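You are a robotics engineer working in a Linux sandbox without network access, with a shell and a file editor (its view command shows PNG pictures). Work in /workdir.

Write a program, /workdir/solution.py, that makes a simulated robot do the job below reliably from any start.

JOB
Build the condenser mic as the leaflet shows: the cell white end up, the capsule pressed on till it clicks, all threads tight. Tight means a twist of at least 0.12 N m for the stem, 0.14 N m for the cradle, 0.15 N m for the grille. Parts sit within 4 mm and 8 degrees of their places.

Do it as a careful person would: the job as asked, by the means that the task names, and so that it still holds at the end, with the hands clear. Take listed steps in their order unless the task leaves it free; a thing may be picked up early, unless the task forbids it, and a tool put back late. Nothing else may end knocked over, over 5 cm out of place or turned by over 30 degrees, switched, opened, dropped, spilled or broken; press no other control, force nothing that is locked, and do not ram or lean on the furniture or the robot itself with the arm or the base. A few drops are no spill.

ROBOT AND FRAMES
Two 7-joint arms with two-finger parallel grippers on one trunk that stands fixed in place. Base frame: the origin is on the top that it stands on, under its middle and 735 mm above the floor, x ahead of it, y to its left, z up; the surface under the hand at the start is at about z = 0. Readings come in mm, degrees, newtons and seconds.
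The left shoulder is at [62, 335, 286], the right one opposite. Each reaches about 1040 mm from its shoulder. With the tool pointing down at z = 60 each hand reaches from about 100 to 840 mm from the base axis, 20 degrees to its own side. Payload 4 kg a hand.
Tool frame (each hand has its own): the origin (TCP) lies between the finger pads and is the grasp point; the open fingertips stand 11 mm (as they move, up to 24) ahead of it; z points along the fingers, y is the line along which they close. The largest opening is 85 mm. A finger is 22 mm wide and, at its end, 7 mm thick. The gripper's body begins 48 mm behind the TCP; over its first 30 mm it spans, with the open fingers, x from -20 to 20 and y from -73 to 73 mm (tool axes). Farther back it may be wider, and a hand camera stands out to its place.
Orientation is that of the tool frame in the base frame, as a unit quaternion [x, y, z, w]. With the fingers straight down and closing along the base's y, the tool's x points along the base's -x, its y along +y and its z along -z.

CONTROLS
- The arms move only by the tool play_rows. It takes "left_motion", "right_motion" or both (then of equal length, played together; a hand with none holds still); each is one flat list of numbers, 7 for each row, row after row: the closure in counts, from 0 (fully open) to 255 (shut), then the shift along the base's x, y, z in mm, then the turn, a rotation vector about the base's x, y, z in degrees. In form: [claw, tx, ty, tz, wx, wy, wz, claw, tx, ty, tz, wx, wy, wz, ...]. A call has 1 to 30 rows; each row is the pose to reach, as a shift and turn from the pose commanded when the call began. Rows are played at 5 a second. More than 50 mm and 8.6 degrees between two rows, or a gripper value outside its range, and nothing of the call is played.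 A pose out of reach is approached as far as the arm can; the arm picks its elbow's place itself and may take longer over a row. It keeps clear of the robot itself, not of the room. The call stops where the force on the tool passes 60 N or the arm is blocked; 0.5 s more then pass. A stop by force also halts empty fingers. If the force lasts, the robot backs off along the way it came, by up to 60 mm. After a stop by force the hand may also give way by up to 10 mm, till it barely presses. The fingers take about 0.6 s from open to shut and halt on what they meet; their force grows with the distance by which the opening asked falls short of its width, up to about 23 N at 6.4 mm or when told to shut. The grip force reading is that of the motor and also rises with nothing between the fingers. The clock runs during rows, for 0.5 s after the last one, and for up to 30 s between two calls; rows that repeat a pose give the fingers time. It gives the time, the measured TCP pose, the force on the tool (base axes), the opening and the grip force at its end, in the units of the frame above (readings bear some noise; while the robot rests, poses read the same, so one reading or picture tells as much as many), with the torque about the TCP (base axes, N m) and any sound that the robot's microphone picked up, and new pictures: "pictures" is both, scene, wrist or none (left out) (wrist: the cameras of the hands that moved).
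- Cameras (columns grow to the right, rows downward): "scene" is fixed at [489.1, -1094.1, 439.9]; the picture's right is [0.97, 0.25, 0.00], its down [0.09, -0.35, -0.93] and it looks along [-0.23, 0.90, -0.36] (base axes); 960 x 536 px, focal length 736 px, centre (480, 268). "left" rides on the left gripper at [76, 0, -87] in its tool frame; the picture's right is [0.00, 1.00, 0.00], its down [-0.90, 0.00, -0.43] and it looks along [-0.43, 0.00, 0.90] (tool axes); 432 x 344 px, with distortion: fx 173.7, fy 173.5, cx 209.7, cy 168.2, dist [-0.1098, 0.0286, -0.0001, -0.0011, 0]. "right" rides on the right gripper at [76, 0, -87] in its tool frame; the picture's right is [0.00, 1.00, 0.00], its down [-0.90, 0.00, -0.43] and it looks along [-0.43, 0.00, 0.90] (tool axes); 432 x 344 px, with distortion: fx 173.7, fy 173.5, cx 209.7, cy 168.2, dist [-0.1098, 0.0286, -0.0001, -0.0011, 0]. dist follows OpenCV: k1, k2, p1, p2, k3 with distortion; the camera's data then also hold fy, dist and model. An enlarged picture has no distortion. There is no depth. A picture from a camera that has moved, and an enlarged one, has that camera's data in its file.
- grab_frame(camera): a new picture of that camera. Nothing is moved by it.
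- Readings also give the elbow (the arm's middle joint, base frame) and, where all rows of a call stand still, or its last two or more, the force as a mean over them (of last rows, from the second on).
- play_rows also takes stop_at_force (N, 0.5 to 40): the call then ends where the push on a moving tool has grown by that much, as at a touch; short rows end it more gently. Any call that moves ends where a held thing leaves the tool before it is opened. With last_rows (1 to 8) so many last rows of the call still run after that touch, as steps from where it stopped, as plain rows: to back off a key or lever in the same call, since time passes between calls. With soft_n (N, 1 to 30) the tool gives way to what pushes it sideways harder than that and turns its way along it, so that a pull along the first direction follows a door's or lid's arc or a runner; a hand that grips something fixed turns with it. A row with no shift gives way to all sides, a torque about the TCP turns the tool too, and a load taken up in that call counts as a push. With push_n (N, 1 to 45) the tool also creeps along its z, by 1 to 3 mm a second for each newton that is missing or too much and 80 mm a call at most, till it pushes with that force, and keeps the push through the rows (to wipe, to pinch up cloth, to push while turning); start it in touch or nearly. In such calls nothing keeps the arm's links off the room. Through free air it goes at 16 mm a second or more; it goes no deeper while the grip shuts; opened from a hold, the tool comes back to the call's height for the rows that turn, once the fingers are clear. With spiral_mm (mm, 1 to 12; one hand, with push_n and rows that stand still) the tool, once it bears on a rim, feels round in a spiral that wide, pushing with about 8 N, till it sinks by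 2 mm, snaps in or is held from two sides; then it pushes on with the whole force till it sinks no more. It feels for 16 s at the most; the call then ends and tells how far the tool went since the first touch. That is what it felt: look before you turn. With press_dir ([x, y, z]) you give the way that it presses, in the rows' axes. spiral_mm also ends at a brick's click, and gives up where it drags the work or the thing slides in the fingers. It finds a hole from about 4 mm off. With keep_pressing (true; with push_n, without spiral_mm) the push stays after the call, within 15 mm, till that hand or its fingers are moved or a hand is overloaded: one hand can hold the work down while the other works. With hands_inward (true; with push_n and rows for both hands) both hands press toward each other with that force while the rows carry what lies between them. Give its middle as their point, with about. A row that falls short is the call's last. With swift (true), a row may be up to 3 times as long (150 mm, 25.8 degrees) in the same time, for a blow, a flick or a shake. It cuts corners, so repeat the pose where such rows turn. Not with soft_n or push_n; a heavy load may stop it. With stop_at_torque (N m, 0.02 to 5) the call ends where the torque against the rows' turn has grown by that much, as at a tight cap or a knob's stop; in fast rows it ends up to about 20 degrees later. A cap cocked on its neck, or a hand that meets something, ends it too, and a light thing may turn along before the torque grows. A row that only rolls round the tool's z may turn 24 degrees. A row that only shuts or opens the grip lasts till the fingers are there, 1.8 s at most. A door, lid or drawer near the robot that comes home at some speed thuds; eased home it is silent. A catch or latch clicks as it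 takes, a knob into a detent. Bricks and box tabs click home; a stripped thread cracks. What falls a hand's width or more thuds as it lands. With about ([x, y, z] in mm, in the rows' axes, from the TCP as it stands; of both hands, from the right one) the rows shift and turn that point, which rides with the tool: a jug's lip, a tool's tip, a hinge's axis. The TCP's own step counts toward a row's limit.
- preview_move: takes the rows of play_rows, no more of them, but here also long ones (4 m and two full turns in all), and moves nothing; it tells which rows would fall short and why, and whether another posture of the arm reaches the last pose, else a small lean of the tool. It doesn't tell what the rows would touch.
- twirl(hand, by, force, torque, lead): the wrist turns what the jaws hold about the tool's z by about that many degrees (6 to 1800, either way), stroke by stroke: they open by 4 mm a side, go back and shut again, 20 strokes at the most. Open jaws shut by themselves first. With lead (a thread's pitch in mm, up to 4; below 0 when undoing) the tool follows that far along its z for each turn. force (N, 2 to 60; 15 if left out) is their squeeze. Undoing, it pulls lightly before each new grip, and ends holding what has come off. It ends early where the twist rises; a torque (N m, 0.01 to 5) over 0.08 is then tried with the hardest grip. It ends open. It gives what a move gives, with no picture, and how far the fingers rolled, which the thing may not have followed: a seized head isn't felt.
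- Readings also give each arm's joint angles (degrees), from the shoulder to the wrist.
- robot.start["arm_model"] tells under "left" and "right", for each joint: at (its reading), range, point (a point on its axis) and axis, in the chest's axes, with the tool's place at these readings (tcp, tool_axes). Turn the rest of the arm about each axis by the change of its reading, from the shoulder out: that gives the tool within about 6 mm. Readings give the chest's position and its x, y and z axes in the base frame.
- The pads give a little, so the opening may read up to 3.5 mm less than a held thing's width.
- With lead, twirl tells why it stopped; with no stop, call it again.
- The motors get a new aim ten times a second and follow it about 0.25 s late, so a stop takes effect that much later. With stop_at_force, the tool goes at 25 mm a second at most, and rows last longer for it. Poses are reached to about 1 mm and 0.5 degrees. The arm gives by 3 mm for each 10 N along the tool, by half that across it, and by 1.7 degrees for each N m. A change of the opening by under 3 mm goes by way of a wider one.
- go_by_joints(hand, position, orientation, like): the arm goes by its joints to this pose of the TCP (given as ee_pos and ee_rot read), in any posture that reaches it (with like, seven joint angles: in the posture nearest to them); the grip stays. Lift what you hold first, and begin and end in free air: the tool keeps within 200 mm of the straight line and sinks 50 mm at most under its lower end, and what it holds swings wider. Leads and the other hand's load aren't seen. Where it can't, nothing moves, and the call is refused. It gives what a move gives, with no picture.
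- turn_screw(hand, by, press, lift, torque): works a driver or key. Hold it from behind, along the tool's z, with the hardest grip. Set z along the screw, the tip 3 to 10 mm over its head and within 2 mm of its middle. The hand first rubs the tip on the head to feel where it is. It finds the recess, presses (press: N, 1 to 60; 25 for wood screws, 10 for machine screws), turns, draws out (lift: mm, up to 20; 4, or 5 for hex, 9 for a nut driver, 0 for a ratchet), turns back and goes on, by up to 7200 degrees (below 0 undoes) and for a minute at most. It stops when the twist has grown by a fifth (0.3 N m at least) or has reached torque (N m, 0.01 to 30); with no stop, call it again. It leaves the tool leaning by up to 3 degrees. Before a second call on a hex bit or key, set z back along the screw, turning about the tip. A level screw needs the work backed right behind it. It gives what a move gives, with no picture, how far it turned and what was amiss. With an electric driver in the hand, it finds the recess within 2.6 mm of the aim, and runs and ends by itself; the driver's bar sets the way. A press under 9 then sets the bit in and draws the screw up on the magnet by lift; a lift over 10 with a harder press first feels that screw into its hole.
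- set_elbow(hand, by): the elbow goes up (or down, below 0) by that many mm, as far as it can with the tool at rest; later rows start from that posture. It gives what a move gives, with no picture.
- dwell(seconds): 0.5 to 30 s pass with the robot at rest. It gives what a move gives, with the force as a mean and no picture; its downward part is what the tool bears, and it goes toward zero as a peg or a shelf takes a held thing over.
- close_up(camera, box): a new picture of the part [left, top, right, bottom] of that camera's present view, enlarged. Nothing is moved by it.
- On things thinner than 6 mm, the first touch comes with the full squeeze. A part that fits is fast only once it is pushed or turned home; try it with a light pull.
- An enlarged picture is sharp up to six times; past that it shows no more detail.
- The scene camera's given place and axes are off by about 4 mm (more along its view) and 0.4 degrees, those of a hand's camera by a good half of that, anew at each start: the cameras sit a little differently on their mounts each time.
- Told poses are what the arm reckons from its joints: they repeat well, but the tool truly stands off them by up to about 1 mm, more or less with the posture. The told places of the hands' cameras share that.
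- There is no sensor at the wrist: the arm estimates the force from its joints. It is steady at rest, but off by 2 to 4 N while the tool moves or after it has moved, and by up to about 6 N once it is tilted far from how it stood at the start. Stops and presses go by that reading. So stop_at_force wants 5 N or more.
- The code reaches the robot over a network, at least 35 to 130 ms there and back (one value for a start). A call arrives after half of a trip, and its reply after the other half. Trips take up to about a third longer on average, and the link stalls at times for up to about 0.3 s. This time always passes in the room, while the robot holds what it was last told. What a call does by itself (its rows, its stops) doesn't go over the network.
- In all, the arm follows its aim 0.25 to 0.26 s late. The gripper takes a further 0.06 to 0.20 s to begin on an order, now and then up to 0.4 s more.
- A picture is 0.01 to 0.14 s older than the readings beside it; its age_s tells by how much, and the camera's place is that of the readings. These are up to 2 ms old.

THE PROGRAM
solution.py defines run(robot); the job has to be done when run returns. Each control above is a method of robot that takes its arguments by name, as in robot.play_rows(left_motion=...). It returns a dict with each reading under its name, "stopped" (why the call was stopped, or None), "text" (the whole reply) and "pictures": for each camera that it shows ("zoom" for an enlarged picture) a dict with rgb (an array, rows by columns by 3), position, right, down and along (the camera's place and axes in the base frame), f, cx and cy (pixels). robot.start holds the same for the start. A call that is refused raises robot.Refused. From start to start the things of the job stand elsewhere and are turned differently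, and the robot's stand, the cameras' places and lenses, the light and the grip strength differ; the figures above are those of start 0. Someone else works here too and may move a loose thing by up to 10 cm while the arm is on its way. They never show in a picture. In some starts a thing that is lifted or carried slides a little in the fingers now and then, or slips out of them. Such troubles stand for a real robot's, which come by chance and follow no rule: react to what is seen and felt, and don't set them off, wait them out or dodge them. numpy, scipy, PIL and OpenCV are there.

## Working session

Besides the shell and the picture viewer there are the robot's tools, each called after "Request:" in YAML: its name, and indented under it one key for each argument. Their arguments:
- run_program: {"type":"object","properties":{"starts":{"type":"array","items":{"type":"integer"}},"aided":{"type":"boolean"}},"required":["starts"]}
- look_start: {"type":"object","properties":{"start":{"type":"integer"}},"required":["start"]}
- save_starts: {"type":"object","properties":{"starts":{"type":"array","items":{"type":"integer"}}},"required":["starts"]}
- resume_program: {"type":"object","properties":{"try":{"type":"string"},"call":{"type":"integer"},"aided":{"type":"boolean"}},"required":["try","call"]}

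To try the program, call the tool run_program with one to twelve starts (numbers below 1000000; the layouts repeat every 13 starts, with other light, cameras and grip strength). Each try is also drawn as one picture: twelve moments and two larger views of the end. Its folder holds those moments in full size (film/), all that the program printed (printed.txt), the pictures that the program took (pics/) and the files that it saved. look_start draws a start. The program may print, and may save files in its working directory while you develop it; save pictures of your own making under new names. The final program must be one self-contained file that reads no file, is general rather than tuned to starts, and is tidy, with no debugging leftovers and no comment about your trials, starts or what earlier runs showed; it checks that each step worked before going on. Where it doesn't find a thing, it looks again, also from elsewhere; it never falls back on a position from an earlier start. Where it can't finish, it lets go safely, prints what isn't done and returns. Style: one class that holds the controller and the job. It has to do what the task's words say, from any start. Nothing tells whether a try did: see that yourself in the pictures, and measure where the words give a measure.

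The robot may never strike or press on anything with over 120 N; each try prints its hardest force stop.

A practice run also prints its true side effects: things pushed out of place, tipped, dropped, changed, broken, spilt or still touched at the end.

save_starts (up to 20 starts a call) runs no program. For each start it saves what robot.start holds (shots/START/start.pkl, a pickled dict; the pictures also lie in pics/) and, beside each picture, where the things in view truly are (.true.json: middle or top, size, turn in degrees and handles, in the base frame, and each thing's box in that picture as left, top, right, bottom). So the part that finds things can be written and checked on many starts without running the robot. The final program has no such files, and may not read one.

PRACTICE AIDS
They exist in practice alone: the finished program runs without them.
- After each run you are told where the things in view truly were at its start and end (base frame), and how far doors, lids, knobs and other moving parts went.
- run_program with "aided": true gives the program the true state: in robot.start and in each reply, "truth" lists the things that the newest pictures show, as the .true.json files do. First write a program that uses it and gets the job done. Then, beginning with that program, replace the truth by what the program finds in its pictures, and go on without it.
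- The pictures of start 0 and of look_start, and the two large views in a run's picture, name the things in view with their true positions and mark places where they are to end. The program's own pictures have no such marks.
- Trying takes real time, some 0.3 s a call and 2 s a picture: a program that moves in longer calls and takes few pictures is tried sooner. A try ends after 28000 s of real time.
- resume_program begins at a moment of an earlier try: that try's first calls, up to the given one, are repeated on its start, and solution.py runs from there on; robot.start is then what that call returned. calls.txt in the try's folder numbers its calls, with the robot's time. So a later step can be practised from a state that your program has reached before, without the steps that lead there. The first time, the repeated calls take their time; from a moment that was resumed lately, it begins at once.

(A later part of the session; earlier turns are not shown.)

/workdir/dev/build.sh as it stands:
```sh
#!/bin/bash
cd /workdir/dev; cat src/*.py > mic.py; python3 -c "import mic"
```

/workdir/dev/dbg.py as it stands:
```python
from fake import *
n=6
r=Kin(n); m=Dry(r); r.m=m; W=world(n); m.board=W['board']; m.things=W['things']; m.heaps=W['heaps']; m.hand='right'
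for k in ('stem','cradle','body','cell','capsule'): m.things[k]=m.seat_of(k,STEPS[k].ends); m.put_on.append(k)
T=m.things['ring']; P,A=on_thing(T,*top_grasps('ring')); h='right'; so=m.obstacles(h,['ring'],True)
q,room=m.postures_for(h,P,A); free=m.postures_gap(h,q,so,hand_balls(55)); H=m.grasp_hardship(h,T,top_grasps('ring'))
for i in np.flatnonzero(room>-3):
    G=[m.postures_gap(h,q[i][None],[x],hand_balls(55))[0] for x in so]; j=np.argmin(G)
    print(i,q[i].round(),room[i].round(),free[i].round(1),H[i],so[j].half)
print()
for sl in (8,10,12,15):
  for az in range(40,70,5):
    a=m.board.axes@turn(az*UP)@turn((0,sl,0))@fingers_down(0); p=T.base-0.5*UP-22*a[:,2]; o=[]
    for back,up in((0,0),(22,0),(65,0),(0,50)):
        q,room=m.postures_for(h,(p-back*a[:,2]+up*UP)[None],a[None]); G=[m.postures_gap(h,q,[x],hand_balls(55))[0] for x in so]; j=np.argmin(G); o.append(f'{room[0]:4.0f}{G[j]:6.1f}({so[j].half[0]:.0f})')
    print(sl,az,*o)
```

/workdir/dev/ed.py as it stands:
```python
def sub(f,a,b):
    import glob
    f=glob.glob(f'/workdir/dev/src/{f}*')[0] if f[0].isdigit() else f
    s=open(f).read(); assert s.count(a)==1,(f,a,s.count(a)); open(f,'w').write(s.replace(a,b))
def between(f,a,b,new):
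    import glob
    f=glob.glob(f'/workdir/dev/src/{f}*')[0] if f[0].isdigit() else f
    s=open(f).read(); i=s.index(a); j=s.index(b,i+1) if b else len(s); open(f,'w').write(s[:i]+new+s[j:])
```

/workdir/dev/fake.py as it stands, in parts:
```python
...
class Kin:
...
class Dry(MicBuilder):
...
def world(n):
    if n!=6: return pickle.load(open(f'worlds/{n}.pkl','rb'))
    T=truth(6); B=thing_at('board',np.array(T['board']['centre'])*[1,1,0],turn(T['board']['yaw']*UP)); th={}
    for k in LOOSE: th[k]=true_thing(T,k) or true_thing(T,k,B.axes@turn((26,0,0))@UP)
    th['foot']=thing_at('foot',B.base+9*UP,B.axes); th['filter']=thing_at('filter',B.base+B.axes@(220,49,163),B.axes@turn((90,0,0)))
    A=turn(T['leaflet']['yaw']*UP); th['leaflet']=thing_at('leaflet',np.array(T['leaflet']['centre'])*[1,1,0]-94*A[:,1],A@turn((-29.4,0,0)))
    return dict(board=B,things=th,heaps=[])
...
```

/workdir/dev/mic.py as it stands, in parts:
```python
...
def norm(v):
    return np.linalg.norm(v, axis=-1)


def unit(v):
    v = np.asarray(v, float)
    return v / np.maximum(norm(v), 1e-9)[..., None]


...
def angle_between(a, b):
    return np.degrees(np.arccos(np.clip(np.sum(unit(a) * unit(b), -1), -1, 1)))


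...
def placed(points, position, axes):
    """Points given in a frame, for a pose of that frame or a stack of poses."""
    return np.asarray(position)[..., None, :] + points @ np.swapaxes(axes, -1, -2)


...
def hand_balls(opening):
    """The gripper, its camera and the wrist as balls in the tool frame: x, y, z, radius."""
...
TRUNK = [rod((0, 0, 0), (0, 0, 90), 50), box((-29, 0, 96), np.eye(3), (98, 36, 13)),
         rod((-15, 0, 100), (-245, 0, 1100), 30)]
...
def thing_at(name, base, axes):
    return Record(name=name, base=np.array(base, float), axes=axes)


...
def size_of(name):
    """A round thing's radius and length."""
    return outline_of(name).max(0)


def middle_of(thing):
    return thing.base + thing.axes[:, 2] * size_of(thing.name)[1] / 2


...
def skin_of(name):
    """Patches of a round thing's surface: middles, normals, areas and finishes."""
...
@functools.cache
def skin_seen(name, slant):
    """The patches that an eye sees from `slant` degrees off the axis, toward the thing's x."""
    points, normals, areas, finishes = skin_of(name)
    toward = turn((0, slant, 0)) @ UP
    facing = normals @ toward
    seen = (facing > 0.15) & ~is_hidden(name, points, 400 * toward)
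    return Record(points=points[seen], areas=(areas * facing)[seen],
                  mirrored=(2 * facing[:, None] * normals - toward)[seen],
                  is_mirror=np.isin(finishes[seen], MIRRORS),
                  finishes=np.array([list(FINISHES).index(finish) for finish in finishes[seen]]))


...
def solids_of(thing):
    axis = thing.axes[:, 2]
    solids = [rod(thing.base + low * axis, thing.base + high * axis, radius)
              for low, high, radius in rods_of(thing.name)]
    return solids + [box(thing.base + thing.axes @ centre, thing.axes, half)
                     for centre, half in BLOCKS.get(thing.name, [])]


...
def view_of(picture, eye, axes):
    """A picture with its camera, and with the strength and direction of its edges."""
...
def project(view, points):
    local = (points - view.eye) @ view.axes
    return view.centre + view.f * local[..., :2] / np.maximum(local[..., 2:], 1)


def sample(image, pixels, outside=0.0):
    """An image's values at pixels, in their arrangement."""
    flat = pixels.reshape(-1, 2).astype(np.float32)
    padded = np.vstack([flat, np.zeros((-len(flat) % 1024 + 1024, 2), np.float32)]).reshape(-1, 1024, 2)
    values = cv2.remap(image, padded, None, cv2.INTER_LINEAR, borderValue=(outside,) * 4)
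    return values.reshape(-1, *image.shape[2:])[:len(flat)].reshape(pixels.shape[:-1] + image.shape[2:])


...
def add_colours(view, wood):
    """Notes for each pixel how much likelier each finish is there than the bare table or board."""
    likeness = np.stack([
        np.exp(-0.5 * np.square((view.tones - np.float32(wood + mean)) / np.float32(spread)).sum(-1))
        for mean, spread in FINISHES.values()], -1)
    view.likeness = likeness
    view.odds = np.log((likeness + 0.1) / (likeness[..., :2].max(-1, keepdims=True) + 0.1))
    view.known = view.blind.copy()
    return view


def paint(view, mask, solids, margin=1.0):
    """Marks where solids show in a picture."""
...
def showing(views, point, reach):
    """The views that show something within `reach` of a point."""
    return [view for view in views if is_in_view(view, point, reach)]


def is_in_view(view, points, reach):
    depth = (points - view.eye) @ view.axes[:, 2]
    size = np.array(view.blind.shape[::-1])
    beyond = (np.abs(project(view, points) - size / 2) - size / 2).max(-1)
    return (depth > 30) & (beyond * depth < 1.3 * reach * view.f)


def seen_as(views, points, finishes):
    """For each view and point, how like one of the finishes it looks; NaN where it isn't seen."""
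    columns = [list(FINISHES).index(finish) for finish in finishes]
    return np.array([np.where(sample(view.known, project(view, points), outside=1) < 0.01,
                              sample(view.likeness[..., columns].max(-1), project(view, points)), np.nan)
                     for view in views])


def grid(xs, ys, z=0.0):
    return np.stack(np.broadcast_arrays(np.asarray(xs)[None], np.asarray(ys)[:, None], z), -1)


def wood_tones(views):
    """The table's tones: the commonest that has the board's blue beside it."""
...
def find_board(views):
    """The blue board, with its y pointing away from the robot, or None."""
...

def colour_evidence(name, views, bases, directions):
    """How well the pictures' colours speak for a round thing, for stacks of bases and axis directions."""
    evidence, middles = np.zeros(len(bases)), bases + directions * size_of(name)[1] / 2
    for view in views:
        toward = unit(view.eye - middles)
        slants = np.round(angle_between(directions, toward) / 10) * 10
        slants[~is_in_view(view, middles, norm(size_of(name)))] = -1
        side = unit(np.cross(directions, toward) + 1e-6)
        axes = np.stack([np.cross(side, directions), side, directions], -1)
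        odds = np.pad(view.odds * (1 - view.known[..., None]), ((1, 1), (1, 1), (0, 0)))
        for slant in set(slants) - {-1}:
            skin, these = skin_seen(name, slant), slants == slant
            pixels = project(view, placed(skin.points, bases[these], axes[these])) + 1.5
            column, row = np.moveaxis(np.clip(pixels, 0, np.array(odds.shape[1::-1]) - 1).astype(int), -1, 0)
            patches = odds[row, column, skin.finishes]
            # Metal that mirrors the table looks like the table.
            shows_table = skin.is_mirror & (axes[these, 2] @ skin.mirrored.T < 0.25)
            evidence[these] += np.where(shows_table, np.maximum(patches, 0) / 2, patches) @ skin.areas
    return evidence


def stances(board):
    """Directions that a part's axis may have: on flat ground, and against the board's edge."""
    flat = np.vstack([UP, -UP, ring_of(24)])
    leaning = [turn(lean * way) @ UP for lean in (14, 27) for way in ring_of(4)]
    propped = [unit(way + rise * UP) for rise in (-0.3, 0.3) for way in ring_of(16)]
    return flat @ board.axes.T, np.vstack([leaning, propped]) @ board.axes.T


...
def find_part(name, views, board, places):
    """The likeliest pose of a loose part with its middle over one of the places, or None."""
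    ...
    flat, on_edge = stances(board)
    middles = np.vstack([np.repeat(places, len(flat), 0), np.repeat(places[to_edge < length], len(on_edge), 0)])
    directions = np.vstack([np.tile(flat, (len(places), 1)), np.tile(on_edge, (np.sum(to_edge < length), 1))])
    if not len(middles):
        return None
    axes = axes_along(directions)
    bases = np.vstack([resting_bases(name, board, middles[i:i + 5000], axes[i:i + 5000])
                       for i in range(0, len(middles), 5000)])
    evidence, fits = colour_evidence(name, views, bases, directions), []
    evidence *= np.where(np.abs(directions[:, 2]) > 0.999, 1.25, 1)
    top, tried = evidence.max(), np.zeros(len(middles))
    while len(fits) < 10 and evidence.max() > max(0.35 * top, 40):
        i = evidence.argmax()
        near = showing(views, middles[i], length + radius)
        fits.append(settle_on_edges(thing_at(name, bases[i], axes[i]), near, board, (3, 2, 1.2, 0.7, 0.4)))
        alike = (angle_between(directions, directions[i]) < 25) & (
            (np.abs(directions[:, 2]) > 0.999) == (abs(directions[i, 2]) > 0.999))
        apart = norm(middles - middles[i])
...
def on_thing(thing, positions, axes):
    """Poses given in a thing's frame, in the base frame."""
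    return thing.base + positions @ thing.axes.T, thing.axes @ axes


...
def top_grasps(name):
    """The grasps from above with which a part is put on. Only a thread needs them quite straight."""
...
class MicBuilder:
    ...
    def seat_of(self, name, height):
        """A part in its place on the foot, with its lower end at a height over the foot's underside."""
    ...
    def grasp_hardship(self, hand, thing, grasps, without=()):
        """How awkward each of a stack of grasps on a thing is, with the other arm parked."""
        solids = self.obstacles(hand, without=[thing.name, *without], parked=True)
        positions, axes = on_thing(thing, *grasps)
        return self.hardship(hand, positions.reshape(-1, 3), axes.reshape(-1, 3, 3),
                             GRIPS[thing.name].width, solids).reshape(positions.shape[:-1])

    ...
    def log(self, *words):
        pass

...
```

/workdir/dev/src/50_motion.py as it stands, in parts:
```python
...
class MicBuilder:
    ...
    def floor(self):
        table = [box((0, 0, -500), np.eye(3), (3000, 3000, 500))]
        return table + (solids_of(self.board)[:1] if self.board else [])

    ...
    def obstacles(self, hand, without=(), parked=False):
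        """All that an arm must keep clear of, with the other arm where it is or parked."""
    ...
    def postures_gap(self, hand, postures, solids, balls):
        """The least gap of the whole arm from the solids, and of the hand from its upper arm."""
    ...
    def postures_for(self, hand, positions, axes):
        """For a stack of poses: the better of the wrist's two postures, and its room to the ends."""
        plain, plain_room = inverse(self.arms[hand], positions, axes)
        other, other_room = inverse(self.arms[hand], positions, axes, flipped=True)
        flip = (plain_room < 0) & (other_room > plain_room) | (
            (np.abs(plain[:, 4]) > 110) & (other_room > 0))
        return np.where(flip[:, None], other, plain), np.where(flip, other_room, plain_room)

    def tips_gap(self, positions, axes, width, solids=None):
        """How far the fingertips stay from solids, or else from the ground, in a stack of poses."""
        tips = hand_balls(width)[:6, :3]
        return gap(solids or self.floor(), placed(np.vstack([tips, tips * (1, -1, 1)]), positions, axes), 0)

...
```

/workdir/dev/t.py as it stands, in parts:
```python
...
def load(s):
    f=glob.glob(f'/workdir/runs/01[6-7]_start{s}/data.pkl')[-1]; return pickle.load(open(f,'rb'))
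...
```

```bash
cd /workdir
head -24 runs/019_start7/log.txt | cut -c1-200; ls runs/019_start7 | head; ls runs/019_start7/pics | head -60 | tr '\n' ' '; cat dev/det.py dev/t.py
```

```text
[36 t=26 rt=57]   note foot True 0.47 [-0.  0. 24.] tilt 0 [ 1.36  0.79 -5.3 ]
[36 t=26 rt=60]   note filter True 0.60 [220.  45. 163.] tilt 0 [ 0.61  0.19 58.99]
[36 t=26 rt=60]   note ring True 0.64 [245. -45.  20.] tilt 0 [0.73 0.5  0.94]
[36 t=26 rt=66]   note cradle True 0.68 [-158. -135.   19.] tilt 0 [1.03 0.2  1.25]
[36 t=26 rt=90]   note body True 0.72 [-171.   43.   51.] tilt 0 [1.28 0.19 1.29]
[36 t=26 rt=110]   note grille True 0.51 [  95. -142.   25.] tilt 0 [ 1.29  0.62 -0.36]
[36 t=26 rt=129]   note cell True 0.76 [128.   2.  35.] tilt 0 [0.69 0.23 1.26]
[36 t=26 rt=140]   note stem True 0.53 [-180.  -34.   35.] tilt 0 [1.25 0.09 1.12]
[36 t=26 rt=141] PLAN stem right cost 36 tilt 0 slant 0 
[45 t=75 rt=186]   fit_at_rest stem sup 0.62 d [-2.48 -0.55 -0.01] rot 0.0 tilt 0.0 truth err [-1.23 -0.46  1.1 ] tilt 0
[50 t=79 rt=190]   fit_at_rest stem sup 0.63 d [-0.1  -0.23 -0.01] rot 0.0 tilt 0.0 truth err [-1.33 -0.69  1.1 ] tilt 0
[54 t=85 rt=198]   closed right stem 18.7 42.2 dF [1.1 0.  1.1]
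[58 t=90 rt=206]   fit_in_hand stem sup 0.54 d [-0.24  0.01 -0.18] rot 0.1 tilt 0.2 truth err [-0.97 -0.6   1.71] tilt 0
[60 t=90 rt=208]   mount foot sup 0.49 d [-2.23 -1.31  0.11] rot 0.0 tilt 0.0 truth err [-0.87 -0.51 -5.19] tilt 0
[65 t=94 rt=213]   fit_in_hand stem sup 0.59 d [ 0.08 -0.01 -0.09] rot 0.0 tilt 0.2 truth err [-1.1   0.28  2.02] tilt 0
[70 t=100 rt=222]   ! play_rows stopped in row 8 (right hand): the force on the tool changed by as much as was asked; the commanded pose now lies on the row's line, as far along as the tool got [] {'r
[70 t=100 rt=222] inserted stem 25.70716168766971 24
[71 t=104 rt=231] stroke stem 220.0 [107.2  48.4  64.8 112.7 -54.   56.6 -63.2] [-25.9, -23.0, 561.0] [ 1.7  1.9 -1.1] -0.15 [224.6  49.3  74.4]
[76 t=112 rt=246] stroke stem 162.1 [ 87.4  35.3  30.  112.  -26.8  39.6 -77.8] [78.0, -85.1, 628.0] [ 1.8  0.9 -1.4] -0.28 [224.6  49.6  74.4]
[81 t=122 rt=259] stroke stem 186.8 [ 91.3  36.7  36.2 112.2 -32.2  41.4 -71.5] [61.0, -75.0, 621.1] [ 1.2  1.6 -0.9] -0.2 [224.6  49.4  73.4]
[86 t=131 rt=273] stroke stem 195.9 [106.6  47.9  63.6 112.9 -53.9  55.6 -65.9] [-22.0, -25.1, 564.0] [ 0.6  0.6 -1.7] -0.12 [223.8  49.7  72.4]
[91 t=140 rt=287] stroke stem 163.1 [ 87.5  35.6  30.2 112.2 -27.3  39.2 -78.2] [77.0, -82.9, 625.9] [ 1.4  0.  -1.2] -0.14 [224.5  49.3  71.7]
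[96 t=149 rt=304] stroke stem 188.9 [ 91.   37.   35.7 112.3 -32.4  40.9 -74.3] [61.9, -73.8, 620.0] [ 2.1  0.6 -1.2] -0.08 [224.6  49.3  70.2]
[101 t=158 rt=321] stroke stem 197.0 [103.1  44.4  56.3 112.9 -49.2  50.5 -71.1] [0.1, -38.0, 583.0] [ 2.2  0.9 -0.5] -0.06 [224.1  49.6  69.8]
__pycache__
calls.txt
film
film.png
fit
log.txt
mic_used.py
pics
printed.txt
solution.py
000_left.json 000_left.png 000_right.json 000_right.png 000_scene.json 000_scene.png 002_zoom.json 002_zoom.png 003_zoom.json 003_zoom.png 005_zoom.json 005_zoom.png 006_zoom.json 006_zoom.png 007_scene.json 007_scene.png 008_zoom.json 008_zoom.png 009_zoom.json 009_zoom.png 016_zoom.json 016_zoom.png 017_zoom.json 017_zoom.png 018_zoom.json 018_zoom.png 019_zoom.json 019_zoom.png 020_zoom.json 020_zoom.png 021_zoom.json 021_zoom.png 022_zoom.json 022_zoom.png 025_zoom.json 025_zoom.png 027_zoom.json 027_zoom.png 028_zoom.json 028_zoom.png 029_zoom.json 029_zoom.png 030_zoom.json 030_zoom.png 031_zoom.json 031_zoom.png 034_zoom.json 034_zoom.png 035_zoom.json 035_zoom.png 036_zoom.json 036_zoom.png 037_zoom.json 037_zoom.png 039_zoom.json 039_zoom.png 040_zoom.json 040_zoom.png 053_zoom.json 053_zoom.png from t import *
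def one(s):
    D=load(s); T=D['truth']; t0=time.time()
    V=[prep(d,s) for d in D['data'] if d['tag']=='survey']; wood=wood_tones(V); V=[add_colours(v,wood) for v in V]
    B=find_board(V); yaw=lambda t:np.degrees(np.arctan2(t.axes[1,0],t.axes[0,0]))
    L=find_leaflet(V,B); Lt=T['leaflet']
    out=[f"== {s} board {B.base[:2]-T['board']['centre'][:2]} {yaw(B)-T['board']['yaw']:.2f} sup {B.support:.2f} leaflet {((L.base-Lt['centre'])@turn(Lt['yaw']*UP))[:2]} {yaw(L)-Lt['yaw']:.1f} sup {L.support:.2f} t={time.time()-t0:.1f}"]
    F=refine(thing_at('foot',B.base+9*UP,B.axes),V,(3,3,0,0,0,2))
    P=refine(thing_at('filter',B.base+B.axes@(220,49,163),B.axes@turn((90,0,0))),V,(2,2,1,1,1,2))
    out.append(f"   foot {F.base[:2]-T['foot']['centre'][:2]} {F.support:.2f} filter {(middle_of(P)-B.base)@B.axes} {P.support:.2f}")
    for v in V: paint(v,v.known,solids_of(B)[1:3]+solids_of(F)+solids_of(P),2); paint(v,v.known,solids_of(L),4)
    H=find_heaps(V,B)
    for v in V: paint(v,v.known,H,2)
    places=placed(grid(np.arange(-380,381,4),np.arange(-260,240,4)),B.base,B.axes); found=[]
    for n in LOOSE:
        t0=time.time(); g=find_part(n,V,B,places) if n!='ring' else settle_on_edges(thing_at(n,B.base+B.axes@(245,-45,17),B.axes),V,B,(3,2,1.2,.7,.4))
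        if g is None: out.append(f'   {n} NONE'); continue
        found.append(g); e=middle_of(g)-T[n]['centre']; tilt=angle_between(g.axes[:,2],UP)
        bad=norm(e)>3 or abs(tilt-T[n]['tilt'])>5
        out.append(f"   {n:8s} {e} tilt {tilt:.0f}/{T[n]['tilt']} sup {g.support:.2f} col {g.colours:.0f} ev {g.evidence:.0f} t={time.time()-t0:.1f} {'BAD' if bad else ''}")
        for v in V: paint(v,v.known,solids_of(g),1.5)
    print('\n'.join(out),len(H),flush=True); pickle.dump(dict(board=B,heaps=H,things={t.name:t for t in found+[L,F,P]}),open(f'/workdir/dev/worlds/{s%13}.pkl','wb'))
    sheet([draw((v.rgb*(1-.35*v.known[...,None])).astype(np.uint8),v,found+[B,L,F,P],k=1) for v in V],f'/workdir/pics/d{s}.png',3)
for s in map(int,sys.argv[1:]): one(s)
"""offline helpers"""
import sys,json,pickle,glob,time; sys.path.insert(0,'/workdir/dev')
import numpy as np, cv2
from PIL import Image
from x import sheet
import mic
from mic import *
np.set_printoptions(precision=2,suppress=True,linewidth=170)
NAME={'trim ring':'ring','pop filter':'filter'}
def short(n): n=n.replace('microphone ',''); return NAME.get(n,n)
def truth(s):
    T={}
    for c in ['scene','left','right']:
        for t in json.load(open(f'/workdir/shots/{s%13}/pics/000_{c}.true.json'))['things']: T.setdefault(short(t['name']),t)
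    return T
def seed_world(m,T):
    b=T['board']; m.board=Record(centre=np.array(b['centre'])*[1,1,0],axes=turn([0,0,b['yaw']]))
    m.main,m.helper='right','left'
    l=T['leaflet']; m.clutter=[box(l['centre'],turn([0,0,l['yaw']])@turn([-28,0,0]),(210,30,150)), rod(np.array(T['filter']['centre'])*[1,1,0],np.array(T['filter']['centre'])*[1,1,0]+[0,0,200],36)]
class Fake:
    class Refused(Exception): pass
    def __init__(s,n): s.start=pickle.load(open(f'/workdir/shots/{n}/start.pkl','rb'))
    def go_by_joints(s,hand,position,orientation,like):
        print('   go',hand,np.round(position),np.round(like))
        return {'stopped':None,'text':'',hand+'_ee_pos':position,hand+'_ee_rot':orientation,hand+'_joint angles':like}
def load(s):
    f=glob.glob(f'/workdir/runs/01[6-7]_start{s}/data.pkl')[-1]; return pickle.load(open(f,'rb'))
STARTS=[0,14,15,16,17,18,20,21,22,23,24,25]
def draw(rgb,view,things,k=2,cols=((255,0,255),(0,255,0),(0,255,255),(255,255,0),(255,0,0),(255,255,255)),sp=None):
    im=cv2.resize(rgb,None,fx=k,fy=k,interpolation=cv2.INTER_CUBIC)
    for i,t in enumerate(things):
        p,_=edges_of(t.name,(view.eye-t.base)@t.axes,sp or SPACING.get(t.name,2.0))
        for u in (project(view,placed(p,t.base,t.axes))+.5)*k-.5:
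            if np.all(np.abs(u)<5000): cv2.circle(im,tuple(np.round(u*16).astype(int)),10,cols[i%len(cols)],-1,cv2.LINE_AA,4)
    return im
def ortho(d,view,centre,axes,half,res):
    g=np.arange(-half,half+1e-6,res); P=centre+g[None,:,None]*axes[:,0]-g[:,None,None]*axes[:,1]
    return sample(d['rgb'],project(view,P))
C0=np.array([75.7,0,-87.4]); A0=Rotation.from_rotvec([-20,-20,88.3],degrees=True).as_matrix()
def vw(d,m=np.zeros(6)):
    P,A=d['tool']; return view_of(d,P+A@(C0+A0@m[:3]),A@A0@turn(m[3:]))
_M={}
def mount(s):
    if s not in _M:
        F=[d for d in load(s)['data'] if d['tag']=='finger' and d['hand']=='right']; V=[vw(d) for d in F]
        g=refine(thing_at('fingers',*F[0]['tool']),V,[3,3,3,.25,.25,.25],blurs=(4,3,2,1.2,.7,.4,.2,.1,.1),pivot=V[0].eye)
        _M[s]=((V[0].eye-g.base)@g.axes,g.axes.T@V[0].axes,g.support)
    return _M[s]
def cv(d,s):
    c,a,_=mount(s); P,A=d['tool']; v=view_of(d,P+A@c,A@a); v.rgb=d['rgb']; v.tool=d['tool']; return v
def true_thing(T,n,axis=None):
    t=T[n]; L=size_of(n)[1]
    if axis is None and t['tilt']<5: return thing_at(n,[*t['centre'][:2],t['foot_top_z'][0]],np.eye(3))
    if axis is not None: return thing_at(n,np.array(t['centre'])-unit(axis)*L/2,axes_along(axis))
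def prep(d,s,wood=None):
    v=cv(d,s); paint(v,v.blind,finger_solids(*d['tool'],d['opening']))
    paint(v,v.blind,TRUNK+[rod((62,y,0),(62,y,340),52) for y in(-335,335)],3)
    return v if wood is None else add_colours(v,wood)
def rect_axis(t): return np.round(t.axes[:,2],2)
```

```bash
cd /workdir; python3 -c "
import cv2,numpy as np
ids=[16,17,18,19,20,21,22,25,27,28,29,30,31,34,35,36,37,39,40]
import glob
fs=sorted(glob.glob('runs/019_start7/pics/0[1-4]*_zoom.png'))[-18:]
print(fs)
ims=[cv2.resize(cv2.imread(f),(300,238)) for f in fs]
rows=[np.hstack([np.vstack([np.hstack(ims[k*6:k*6+3]),np.hstack(ims[k*6+3:k*6+6])])]) for k in range(3)]
cv2.imwrite('pics/a.png',np.vstack(rows))
"; head -20 runs/019_start7/calls.txt | cut -c1-150
```

```text
['runs/019_start7/pics/017_zoom.png', 'runs/019_start7/pics/018_zoom.png', 'runs/019_start7/pics/019_zoom.png', 'runs/019_start7/pics/020_zoom.png', 'runs/019_start7/pics/021_zoom.png', 'runs/019_start7/pics/022_zoom.png', 'runs/019_start7/pics/025_zoom.png', 'runs/019_start7/pics/027_zoom.png', 'runs/019_start7/pics/028_zoom.png', 'runs/019_start7/pics/029_zoom.png', 'runs/019_start7/pics/030_zoom.png', 'runs/019_start7/pics/031_zoom.png', 'runs/019_start7/pics/034_zoom.png', 'runs/019_start7/pics/035_zoom.png', 'runs/019_start7/pics/036_zoom.png', 'runs/019_start7/pics/037_zoom.png', 'runs/019_start7/pics/039_zoom.png', 'runs/019_start7/pics/040_zoom.png']
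1 0.8 s play_rows
2 0.9 s close_up
3 1.1 s close_up
4 1.9 s play_rows
5 2.1 s close_up
6 2.2 s close_up
7 2.4 s grab_frame
8 2.7 s close_up
9 2.8 s close_up
10 6.5 s go_by_joints
11 8.7 s go_by_joints
12 9.5 s play_rows
13 16.6 s go_by_joints
14 16.7 s close_up
15 16.9 s close_up
16 17.0 s close_up
17 17.2 s close_up
18 17.3 s close_up
19 17.5 s close_up
20 17.7 s close_up
```

View /workdir/pics/a.png

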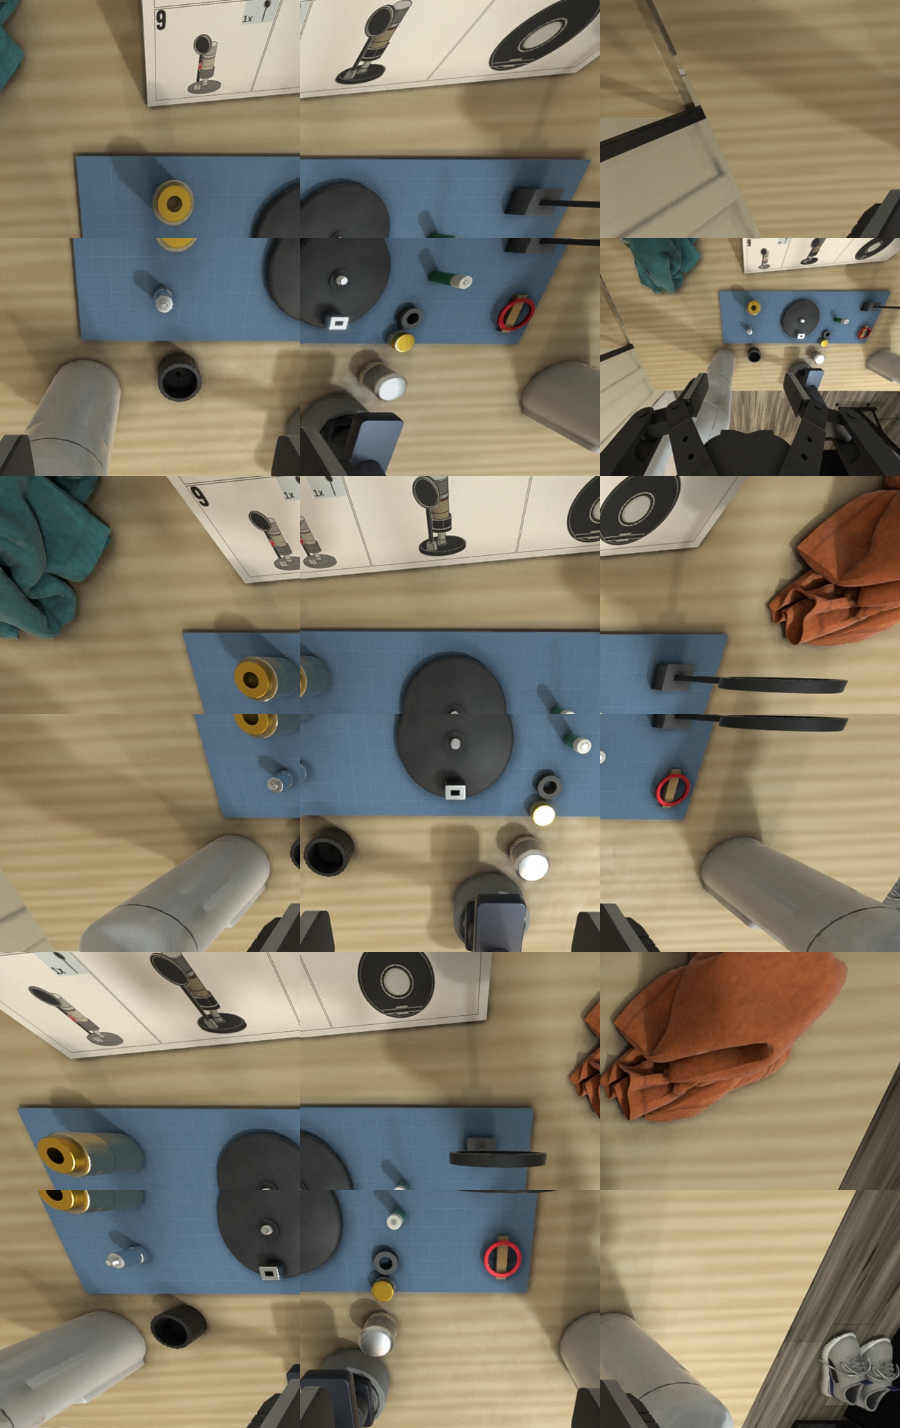

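```bash
cd /workdir/dev; cat ../runs/019_start7/pics/017_zoom.json | head -c 700; echo; cat > d7.py <<'E'
from t import *
import cProfile,pstats
def jview(f):
    j=json.load(open(f[:-4]+'.json')); rgb=np.array(Image.open(f).convert('RGB'))
    j=j.get('camera',j) if isinstance(j.get('camera'),dict) else j
    v=view_of(dict(j,rgb=rgb),np.array(j['position']),np.array([j['right'],j['down'],j['along']]).T); v.rgb=rgb; return v
fs=[f for f in sorted(glob.glob('/workdir/runs/019_start7/pics/0[1-4]*_zoom.png')) if '025' not in f]
V=[jview(f) for f in fs]; wood=wood_tones(V); V=[add_colours(v,wood) for v in V]
B=find_board(V); print(B.base,wood)
for v in V: paint(v,v.known,solids_of(B)[1:3]+TRUNK,2)
places=placed(grid(np.arange(-380,381,4),np.arange(-260,240,4)),B.base,B.axes)
so=mic.settle_on_edges
def s2(*a):
    g=so(*a); print('   ',((middle_of(g)-B.base)@B.axes).round(),g.axes[:,2],f'{g.support:.2f} {g.colours:.0f} {g.evidence:.0f} {g.score:.0f}'); return g
mic.settle_on_edges=s2
g=find_part('capsule',V,B,places); print(g and g.support)
t=thing_at('capsule',B.base+B.axes@(105,-82,9),np.eye(3)); s2(t,showing(V,t.base,30),B,(3,2,1.2,.7,.4))
mic.settle_on_edges=so
pr=cProfile.Profile(); pr.enable(); g=find_part('body',V,B,places); g=find_part('stem',V,B,places); pr.disable(); pstats.Stats(pr).sort_stats('cumtime').print_stats(16)
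E
export OMP_NUM_THREADS=1 OPENBLAS_NUM_THREADS=1; python3 d7.py 2>&1 | cut -c1-170 | grep -v '^$'
```

```text
{"position": [279.7, 245.3, 417.8], "right": [-0.0013, -1.0, 0.0034], "down": [-0.9034, 0.0026, 0.4289], "along": [-0.4289, -0.0025, -0.9034], "f": 449.0, "cx": 214.0, "cy": 482.2, "age_s": 0.038}
[221.89  47.76   0.  ] [ 4.99  0.11 -0.26]
    [-54. 157.   9.] [ 0.  0. -1.] 0.14 3849 -139 2515
    [-54. 178.   9.] [ 0.  0. -1.] 0.04 3895 -270 1593
    [ 57. 202.   9.] [ 0.  0. -1.] 0.06 3913 -232 1893
    [-64. 187.   9.] [ 0.  0. -1.] 0.08 3941 -215 2043
    [ 48. 165.   9.] [ 0.  0. -1.] 0.16 3701 -107 2615
    [ 48. 170.  10.] [ 0.  0. -1.] 0.11 3964 -181 2315
    [-62. 200.  10.] [ 0.  0. -1.] 0.10 3796 -190 2096
    [ 58. 197.   9.] [ 0.  0. -1.] 0.06 3845 -233 1821
    [ 38. 188.  10.] [ 0.  0. -1.] 0.05 3697 -241 1626
    [-73. 157.   9.] [ 0.  0. -1.] 0.13 3550 -129 2317
0.16293308126311343
    [105. -83.  19.] [0. 0. 1.] 0.57 2456 331 5103
         910773 function calls in 42.226 seconds
   Ordered by: cumulative time
   List reduced from 222 to 16 due to restriction <16>
   ncalls  tottime  percall  cumtime  percall filename:lineno(function)
        2    0.065    0.033   42.226   21.113 /workdir/dev/mic.py:745(find_part)
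       22    8.346    0.379   35.989    1.636 /workdir/dev/mic.py:704(colour_evidence)
     8452   15.655    0.002   15.655    0.002 /workdir/dev/mic.py:523(project)
     2406    6.844    0.003    6.864    0.003 /workdir/dev/mic.py:212(placed)
       20    0.001    0.000    3.352    0.168 /workdir/dev/mic.py:733(settle_on_edges)
       20    0.037    0.002    2.774    0.139 /workdir/dev/mic.py:564(refine)
     4324    0.007    0.000    2.773    0.001 {method 'clip' of 'numpy.ndarray' objects}
     1880    0.006    0.000    2.673    0.001 /workdir/dev/mic.py:575(<genexpr>)
     1680    0.348    0.000    2.667    0.002 /workdir/dev/mic.py:536(edge_clues)
       62    0.133    0.002    2.368    0.038 /workdir/dev/mic.py:495(resting_bases)
    25864    2.033    0.000    2.033    0.000 {method 'reduce' of 'numpy.ufunc' objects}
       62    1.038    0.017    1.547    0.025 /workdir/dev/mic.py:489(ground_height)
     1680    0.210    0.000    1.451    0.001 /workdir/dev/mic.py:406(edges_of)
```

```bash
cd /workdir/dev; cat ed.py; cat > e1.py <<'E'
from ed import *
between('47','def colour_evidence','def stances','''def colour_evidence(name, views, bases, directions, skip=1):
    """How well the pictures' colours speak for a round thing, for stacks of bases and axis directions.

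    With `skip`, only one in so many patches of its surface is looked at.
    """
    evidence, middles = np.zeros(len(bases)), bases + directions * size_of(name)[1] / 2
    for view in views:
        shown = np.flatnonzero(is_in_view(view, middles, norm(size_of(name))))
        along, toward = directions[shown], unit(view.eye - middles[shown])
        slants = np.round(angle_between(along, toward) / 10) * 10
        side = unit(np.cross(along, toward) + 1e-6)
        axes = np.stack([np.cross(side, along), side, along], -1)
        for slant in set(slants):
            skin, these = skin_seen(name, slant, skip), slants == slant
            local = np.float32(view.axes.T @ axes[these]) @ np.float32(skin.points.T)
            local += np.float32((bases[shown[these]] - view.eye) @ view.axes)[..., None]
            column, row = (np.clip(float(view.f) * local[:, i] / local[:, 2] + float(view.centre[i] + 0.5),
                                   0, view.known.shape[1 - i] - 1).astype(int) for i in (0, 1))
            inside = (np.minimum(column, row) > 0) & (column + 1 < view.known.shape[1]) & (row + 1 < len(view.known))
            patches = view.odds[row, column, skin.finishes] * (inside - inside * view.known[row, column])
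            # Metal that mirrors the table looks like the table.
            shows_table = skin.is_mirror & (axes[these, 2] @ skin.mirrored.T < 0.25)
            evidence[shown[these]] += np.where(shows_table, np.maximum(patches, 0) / 2, patches) @ skin.areas
    return evidence


''')
sub('47','''    evidence, fits = colour_evidence(name, views, bases, directions), []
''','''    likeliest = np.argsort(-colour_evidence(name, views, bases, directions, skip=7))[:4000]
    middles, directions, bases, axes = (stack[likeliest] for stack in (middles, directions, bases, axes))
    evidence, fits = colour_evidence(name, views, bases, directions), []
''')
sub('40','''def skin_seen(name, slant):
    """The patches that an eye sees from `slant` degrees off the axis, toward the thing's x."""
    points, normals, areas, finishes = skin_of(name)
''','''def skin_seen(name, slant, skip):
    """The patches that an eye sees from `slant` degrees off the axis, toward the thing's x."""
    points, normals, areas, finishes = (column[::skip] for column in skin_of(name))
''')
sub('45','''    view.likeness = likeness
    view.odds = np.log((likeness + 0.1) / (likeness[..., :2].max(-1, keepdims=True) + 0.1))
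''','''    view.likeness = np.float16(likeness)
    view.odds = np.float16(np.log((likeness + 0.1) / (likeness[..., :2].max(-1, keepdims=True) + 0.1)))
    del view.tones
''')
sub('47','sample(view.likeness[..., columns].max(-1), project(view, points))','sample(np.float32(view.likeness[..., columns]).max(-1), project(view, points))')
E
python3 e1.py; ./build.sh; export OMP_NUM_THREADS=1 OPENBLAS_NUM_THREADS=1; cp -r worlds worlds_old; (/usr/bin/time -v python3 det.py 0 14 15 16 17 18 > o1.txt 2>&1 &) ; python3 det.py 20 21 22 23 24 25 > o2.txt 2>&1; sleep 5; cat o1.txt o2.txt | grep -E "==|BAD|NONE|Maxim|Error|time" | cut -c1-150; grep -o 't=[0-9.]*' o2.txt | tr '\n' ' '
```

```text
def sub(f,a,b):
    import glob
    f=glob.glob(f'/workdir/dev/src/{f}*')[0] if f[0].isdigit() else f
    s=open(f).read(); assert s.count(a)==1,(f,a,s.count(a)); open(f,'w').write(s.replace(a,b))
def between(f,a,b,new):
    import glob
    f=glob.glob(f'/workdir/dev/src/{f}*')[0] if f[0].isdigit() else f
    s=open(f).read(); i=s.index(a); j=s.index(b,i+1) if b else len(s); open(f,'w').write(s[:i]+new+s[j:])
bash: line 148: /usr/bin/time: No such file or directory
== 20 board [1.11 0.96] 0.14 sup 0.67 leaflet [ -2.84 -94.33] -0.3 sup 0.49 t=8.5
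== 21 board [ 0.77 -0.04] 0.02 sup 0.65 leaflet [ -0.32 -94.95] 0.4 sup 0.52 t=5.8
== 22 board [1.28 0.92] -0.03 sup 0.66 leaflet [  0.27 -94.26] -0.3 sup 0.60 t=6.6
== 23 board [-0.06  0.73] 0.10 sup 0.69 leaflet [ -1.31 -95.24] -0.2 sup 0.58 t=6.7
== 24 board [0.71 0.53] 0.11 sup 0.63 leaflet [  0.86 -93.26] 0.5 sup 0.62 t=6.7
   capsule  [3.41 0.27 0.64] tilt 0/0 sup 0.56 col 2803 ev 239 t=0.9 BAD
== 25 board [0.85 1.51] 0.15 sup 0.63 leaflet [  5.93 -92.86] 0.5 sup 0.47 t=6.5
   stem     [-1.15  2.77  2.03] tilt 89/91 sup 0.39 col 2660 ev 144 t=2.9 BAD 11
t=8.5 t=0.9 t=3.7 t=3.1 t=3.2 t=1.4 t=0.2 t=2.2 t=5.8 t=1.0 t=3.9 t=2.9 t=3.5 t=1.7 t=0.2 t=2.2 t=6.6 t=1.8 t=3.0 t=2.0 t=2.1 t=1.1 t=0.1 t=1.6 t=6.7 t=1.3 t=3.5 t=2.9 t=2.5 t=1.2 t=0.2 t=2.4 t=6.7 t=0.9 t=2.8 t=2.6 t=2.4 t=0.9 t=0.1 t=1.6 t=6.5 t=1.8 t=2.2 t=4.1 t=3.8 t=1.7 t=0.2 t=2.9 Traceback (most recent call last):
  File "/workdir/dev/e1.py", line 41, in <module>
    sub('45','''    view.likeness = likeness
    ~~~^^^^^^^^^^^^^^^^^^^^^^^^^^^^^^^^^^^^^
        view.odds = np.log((likeness + 0.1) / (likeness[..., :2].max(-1, keepdims=True) + 0.1))
        ^^^^^^^^^^^^^^^^^^^^^^^^^^^^^^^^^^^^^^^^^^^^^^^^^^^^^^^^^^^^^^^^^^^^^^^^^^^^^^^^^^^^^^^
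    ...<2 lines>...
        del view.tones
        ^^^^^^^^^^^^^^
    ''')
    ^^^^
  File "/workdir/dev/ed.py", line 4, in sub
    s=open(f).read(); assert s.count(a)==1,(f,a,s.count(a)); open(f,'w').write(s.replace(a,b))
                             ^^^^^^^^^^^^^
AssertionError: ('/workdir/dev/src/45_sight.py', '    view.likeness = likeness\n    view.odds = np.log((likeness + 0.1) / (likeness[..., :2].max(-1, keepdims=True) + 0.1))\n', 0)
```

```bash
cd /workdir/dev; grep -n "def add_colours" src/*; cat > e1.py <<'E'
from ed import *
sub('47','''    view.likeness = likeness
    view.odds = np.log((likeness + 0.1) / (likeness[..., :2].max(-1, keepdims=True) + 0.1))
''','''    view.likeness = np.float16(likeness)
    view.odds = np.float16(np.log((likeness + 0.1) / (likeness[..., :2].max(-1, keepdims=True) + 0.1)))
    del view.tones
''')
sub('47','sample(view.likeness[..., columns].max(-1), project(view, points))','sample(np.float32(view.likeness[..., columns]).max(-1), project(view, points))')
E
python3 e1.py; ./build.sh; export OMP_NUM_THREADS=1 OPENBLAS_NUM_THREADS=1; echo "import resource; print('maxrss',resource.getrusage(0).ru_maxrss/1e3)" >> det.py; (python3 det.py 0 14 15 16 17 18 > o1.txt 2>&1 &) ; python3 dbg.py | cut -c1-130; sleep 100; cat o1.txt | grep -E "==|BAD|NONE|maxrss|Error" | cut -c1-150
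```

```text
src/47_find.py:1:def add_colours(view, wood):
60 [-45.  29.  -0. 144. 153. -16. -19.] -2.0 3.2 inf [ 6 25  4]
61 [-44.  29.  -0. 143. 158. -17. -17.] -1.0 2.8 inf [ 6 25  4]
62 [-42.  29.  -0. 143. 162. -18. -15.] -2.0 2.9 inf [ 6 25  4]
73 [ -26.   29.   -0.  143. -162.  -18.   15.] -2.0 -0.1 inf [36. 36.  4.]
74 [ -24.   29.   -0.  144. -157.  -17.   17.] -2.0 0.6 inf [36. 36.  4.]
75 [ -23.   29.   -0.  144. -153.  -16.   19.] -2.0 2.3 inf [36. 36.  4.]
96 [-27.  29.  -0. 142.  15.  18.  13.] -0.0 -29.7 inf [36. 36.  4.]
97 [-26.  29.  -0. 143.  18.  18.  16.] -1.0 -29.0 inf [36. 36.  4.]
98 [-25.  29.  -0. 143.  22.  17.  18.] -1.0 -33.7 inf [36. 36.  4.]
99 [-23.  29.  -0. 144.  27.  16.  19.] -2.0 -34.0 inf [36. 36.  4.]
132 [-45.  29.  -0. 144. -26.  16. -19.] -2.0 3.2 inf [ 6 25  4]
133 [-44.  29.  -0. 143. -22.  17. -17.] -1.0 2.8 inf [ 6 25  4]
134 [-43.  29.  -0. 143. -18.  18. -15.] -1.0 2.9 inf [ 6 25  4]
135 [-41.  29.  -0. 142. -14.  19. -13.] -0.0 3.5 inf [ 6 25  4]
136 [-40.  29.  -0. 142. -11.  19. -10.] 0.0 3.2 inf [ 6 25  4]
137 [-38.  29.  -0. 141.  -7.  20.  -7.] 1.0 4.4 inf [ 6 25  4]
138 [-37.  29.  -0. 141.  -4.  20.  -4.] 1.0 0.3 inf [36. 36.  4.]
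139 [-35.  29.  -0. 141.  -1.  20.  -1.] 1.0 -10.7 inf [36. 36.  4.]
140 [-34.  29.  -0. 141.   2.  20.   2.] 1.0 -21.6 inf [36. 36.  4.]
141 [-32.  29.  -0. 141.   5.  20.   5.] 1.0 -32.4 inf [36. 36.  4.]
142 [-30.  29.  -0. 141.   8.  20.   8.] 1.0 -34.1 inf [36. 36.  4.]
143 [-29.  29.  -0. 142.  11.  19.  10.] 0.0 -32.6 inf [36. 36.  4.]
154 [-52.  30.  -0. 144. 142. -18. -16.] -2.0 3.3 inf [ 6 25  4]
155 [-50.  30.  -0. 143. 148. -20. -16.] -1.0 3.1 inf [ 6 25  4]
156 [-49.  30.  -0. 142. 153. -21. -16.] 0.0 3.1 inf [ 6 25  4]
157 [-47.  30.  -0. 141. 158. -22. -14.] 1.0 3.1 inf [ 6 25  4]
158 [-45.  30.  -0. 140. 162. -23. -13.] -2.0 3.3 inf [ 6 25  4]
169 [ -23.   30.   -0.  140. -162.  -23.   13.] -2.0 -10.9 inf [36. 36.  4.]
170 [ -21.   30.   -0.  141. -157.  -22.   15.] 1.0 -10.8 inf [36. 36.  4.]
171 [ -20.   30.   -0.  142. -153.  -21.   16.] 0.0 -9.5 inf [36. 36.  4.]
172 [ -18.   30.   -0.  143. -147.  -19.   16.] -1.0 -7.3 inf [36. 36.  4.]
173 [ -17.   30.   -0.  144. -141.  -18.   16.] -2.0 -4.2 inf [36. 36.  4.]
192 [-25.  31.  -0. 139.  15.  24.  11.] 3.0 -30.2 inf [36. 36.  4.]
193 [-23.  30.  -0. 140.  18.  23.  13.] 2.0 -34.7 inf [36. 36.  4.]
194 [-22.  30.  -0. 141.  23.  22.  15.] 1.0 -33.5 inf [36. 36.  4.]
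195 [-20.  30.  -0. 142.  27.  21.  16.] 0.0 -32.5 inf [36. 36.  4.]
196 [-18.  30.  -0. 143.  33.  20.  16.] -1.0 -28.9 inf [36. 36.  4.]
197 [-17.  30.  -0. 144.  39.  18.  16.] -2.0 -32.8 inf [36. 36.  4.]
226 [-52.  30.  -0. 144. -38.  18. -16.] -2.0 3.3 inf [ 6 25  4]
227 [-50.  30.  -0. 143. -32.  20. -16.] -1.0 3.1 inf [ 6 25  4]
228 [-49.  30.  -0. 142. -26.  21. -15.] 0.0 3.1 inf [ 6 25  4]
229 [-47.  30.  -0. 141. -22.  22. -14.] 1.0 3.1 inf [ 6 25  4]
230 [-45.  30.  -0. 140. -18.  23. -13.] 2.0 3.3 inf [ 6 25  4]
231 [-43.  31.  -0. 139. -14.  24. -11.] 3.0 3.4 inf [ 6 25  4]
232 [-41.  31.  -0. 138. -11.  25.  -9.] 4.0 2.9 inf [ 6 25  4]
233 [-39.  31.  -0. 138.  -7.  25.  -6.] 4.0 4.8 inf [ 6 25  4]
234 [-37.  31.  -0. 137.  -4.  26.  -4.] 5.0 5.7 inf [36. 36.  4.]
235 [-35.  31.  -0. 137.  -1.  26.  -1.] 5.0 -6.0 inf [36. 36.  4.]
236 [-33.  31.  -0. 137.   2.  26.   2.] 5.0 -18.0 inf [36. 36.  4.]
237 [-31.  31.  -0. 137.   5.  26.   4.] 5.0 -26.7 inf [36. 36.  4.]
238 [-29.  31.  -0. 138.   8.  25.   7.] 4.0 -26.2 inf [36. 36.  4.]
239 [-27.  31.  -0. 138.  11.  25.   9.] 4.0 -28.7 inf [36. 36.  4.]

8 40   -1   4.5(6)    1  12.1(36)    5   8.2(36)    2  14.0(36)
8 45   -0  -0.7(36)    1   9.1(36)    5   9.7(36)    3  16.1(36)
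8 50   -0  -7.9(36)    1   2.7(36)    5  11.7(36)    3  18.6(36)
8 55   -0 -15.1(36)    1  -3.4(36)    5  14.1(36)    3  11.6(36)
8 60   -0 -22.1(36)    1  -9.2(36)    5  12.5(36)    3   4.2(36)
8 65   -0 -29.0(36)    1 -14.7(36)    5   5.0(36)    3  -3.3(36)
10 40    1   4.5(6)    3   9.4(36)    7   4.6(36)    4  11.8(36)
10 45    2   1.6(36)    3  11.0(36)    7   5.7(36)    4  13.7(36)
10 50    2  -5.8(36)    3   4.5(36)    7   7.3(36)    4  16.0(36)
10 55    2 -13.1(36)    3  -2.2(36)    7   9.4(36)    4  13.1(36)
10 60    2 -20.6(36)    3  -8.7(36)    7  12.0(36)    4   5.5(36)
10 65    2 -28.0(36)    3 -15.0(36)    7   7.0(36)    4  -2.4(36)
12 40    3   4.5(6)    5   6.7(36)    9   0.9(36)    6   9.6(36)
12 45    3   4.6(36)    5   8.0(36)    9   1.7(36)    6  11.3(36)
12 50    4  -3.0(36)    5   6.5(36)    9   3.0(36)    6  13.4(36)
12 55    4 -10.7(36)    5  -0.7(36)    9   4.8(36)    6  14.8(36)
12 60    4 -18.7(36)    5  -7.7(36)    9   7.1(36)    6   6.9(36)
12 65    4 -26.4(36)    5 -14.0(36)    9   9.7(36)    6  -1.2(36)
15 40    6   4.5(6)    8   2.7(36)   12  -4.4(36)    8   6.4(36)
15 45    6   6.0(6)    8   3.7(36)   12  -4.2(36)    9   7.7(36)
15 50    6   1.6(36)    8   5.1(36)   12  -3.4(36)    9   9.5(36)
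15 55    7  -6.4(36)    8   2.9(36)   13  -2.0(36)    9  11.8(36)
15 60    7 -13.9(36)    8  -3.8(36)   13  -0.1(36)    9   9.2(36)
15 65    6 -19.7(36)    8  -9.4(36)   12   2.3(36)    9   1.4(36)
== 0 board [1.43 0.28] -0.11 sup 0.70 leaflet [  3.17 -94.32] -0.1 sup 0.56 t=6.1
== 14 board [3.24 0.7 ] 0.08 sup 0.64 leaflet [  0.23 -92.14] -0.1 sup 0.73 t=6.6
   ring     [ 3.68 -0.16  0.62] tilt 0/0 sup 0.65 col 2786 ev 467 t=0.2 BAD
== 15 board [2.42 1.29] -0.09 sup 0.63 leaflet [  0.66 -92.6 ] -0.1 sup 0.50 t=6.4
== 16 board [1.63 0.97] 0.17 sup 0.64 leaflet [ -0.23 -93.74] 0.2 sup 0.52 t=5.9
   capsule  [ 3.87 -0.56 -0.03] tilt 0/0 sup 0.49 col 1584 ev 199 t=1.4 BAD
```

```bash
cd /workdir/dev; cat o1.txt | grep -E "== 1[78]|maxrss|Error" | cut -c1-150; cat > dbg.py <<'E'
from fake import *
n=6
r=Kin(n); m=Dry(r); r.m=m; W=world(n); m.board=W['board']; m.things=W['things']; m.heaps=W['heaps']; m.hand='right'
print((m.things['filter'].base-m.board.base)@m.board.axes,(m.things['ring'].base-m.board.base)@m.board.axes)
for k in ('stem','cradle','body','cell','capsule'): m.things[k]=m.seat_of(k,STEPS[k].ends); m.put_on.append(k)
T=m.things['ring']; P,A=on_thing(T,*top_grasps('ring')); h='right'; so=m.obstacles(h,['ring'],True)
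q,room=m.postures_for(h,P,A); free=m.postures_gap(h,q,so,hand_balls(55)); H=m.grasp_hardship(h,T,top_grasps('ring'))
sh=m.tips_gap(P,A,43,so+m.floor())
for i in np.flatnonzero((room>-1)&(free>2)):
    o=[]
    for back,up in((22,0),(65,0),(0,50)):
        qq,ro=m.postures_for(h,(P[i]-back*A[i,:,2]+up*UP)[None],A[i][None]); o.append(f'{ro[0]:4.0f}{m.postures_gap(h,qq,so,hand_balls(55))[0]:6.1f}')
    print(i,room[i].round(1),free[i].round(1),sh[i].round(1),H[i].round(),*o)
E
python3 dbg.py
```

```text
== 17 board [0.5  1.16] 0.06 sup 0.67 leaflet [ -1.03 -93.69] -0.1 sup 0.58 t=5.5
[220.  49. 163.] [245. -45.  17.]
134 -0.7 2.9 -2.0 inf    1  10.1    5   8.6    2  10.0
135 -0.0 3.5 -1.9 inf    2   8.4    6   5.5    3   9.8
136 0.5 3.2 -2.0 inf    2   8.8    6   5.0    3  10.7
137 0.9 4.4 0.4 inf    3  10.2    7   5.7    4  12.6
155 -0.9 3.1 -1.6 inf    1  21.7    5  26.8    2  18.0
156 0.4 3.1 0.3 inf    1  17.6    2  19.8    1  13.8
157 1.5 3.1 -1.6 inf   -3  13.0   -2  14.0   -2  11.7
227 -0.9 3.1 -1.6 inf    1  21.7    5  26.8    2  18.0
228 0.4 3.1 0.3 inf    2  17.6    6  19.8    3  13.8
229 1.5 3.1 -1.6 inf    3  13.0    7  14.0    4  11.7
230 2.5 3.3 -2.3 inf    4  10.4    8   8.6    5   8.5
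231 3.3 3.4 -2.3 inf    5   6.8    9   3.6    6   7.6
232 4.0 2.9 -1.6 inf    6   5.1   10  -0.1    6   7.8
233 4.5 4.8 1.3 inf    6   5.8   10  -0.6    7   9.0
234 4.8 5.7 3.0 inf    7   7.5   11   0.2    7  11.3
```

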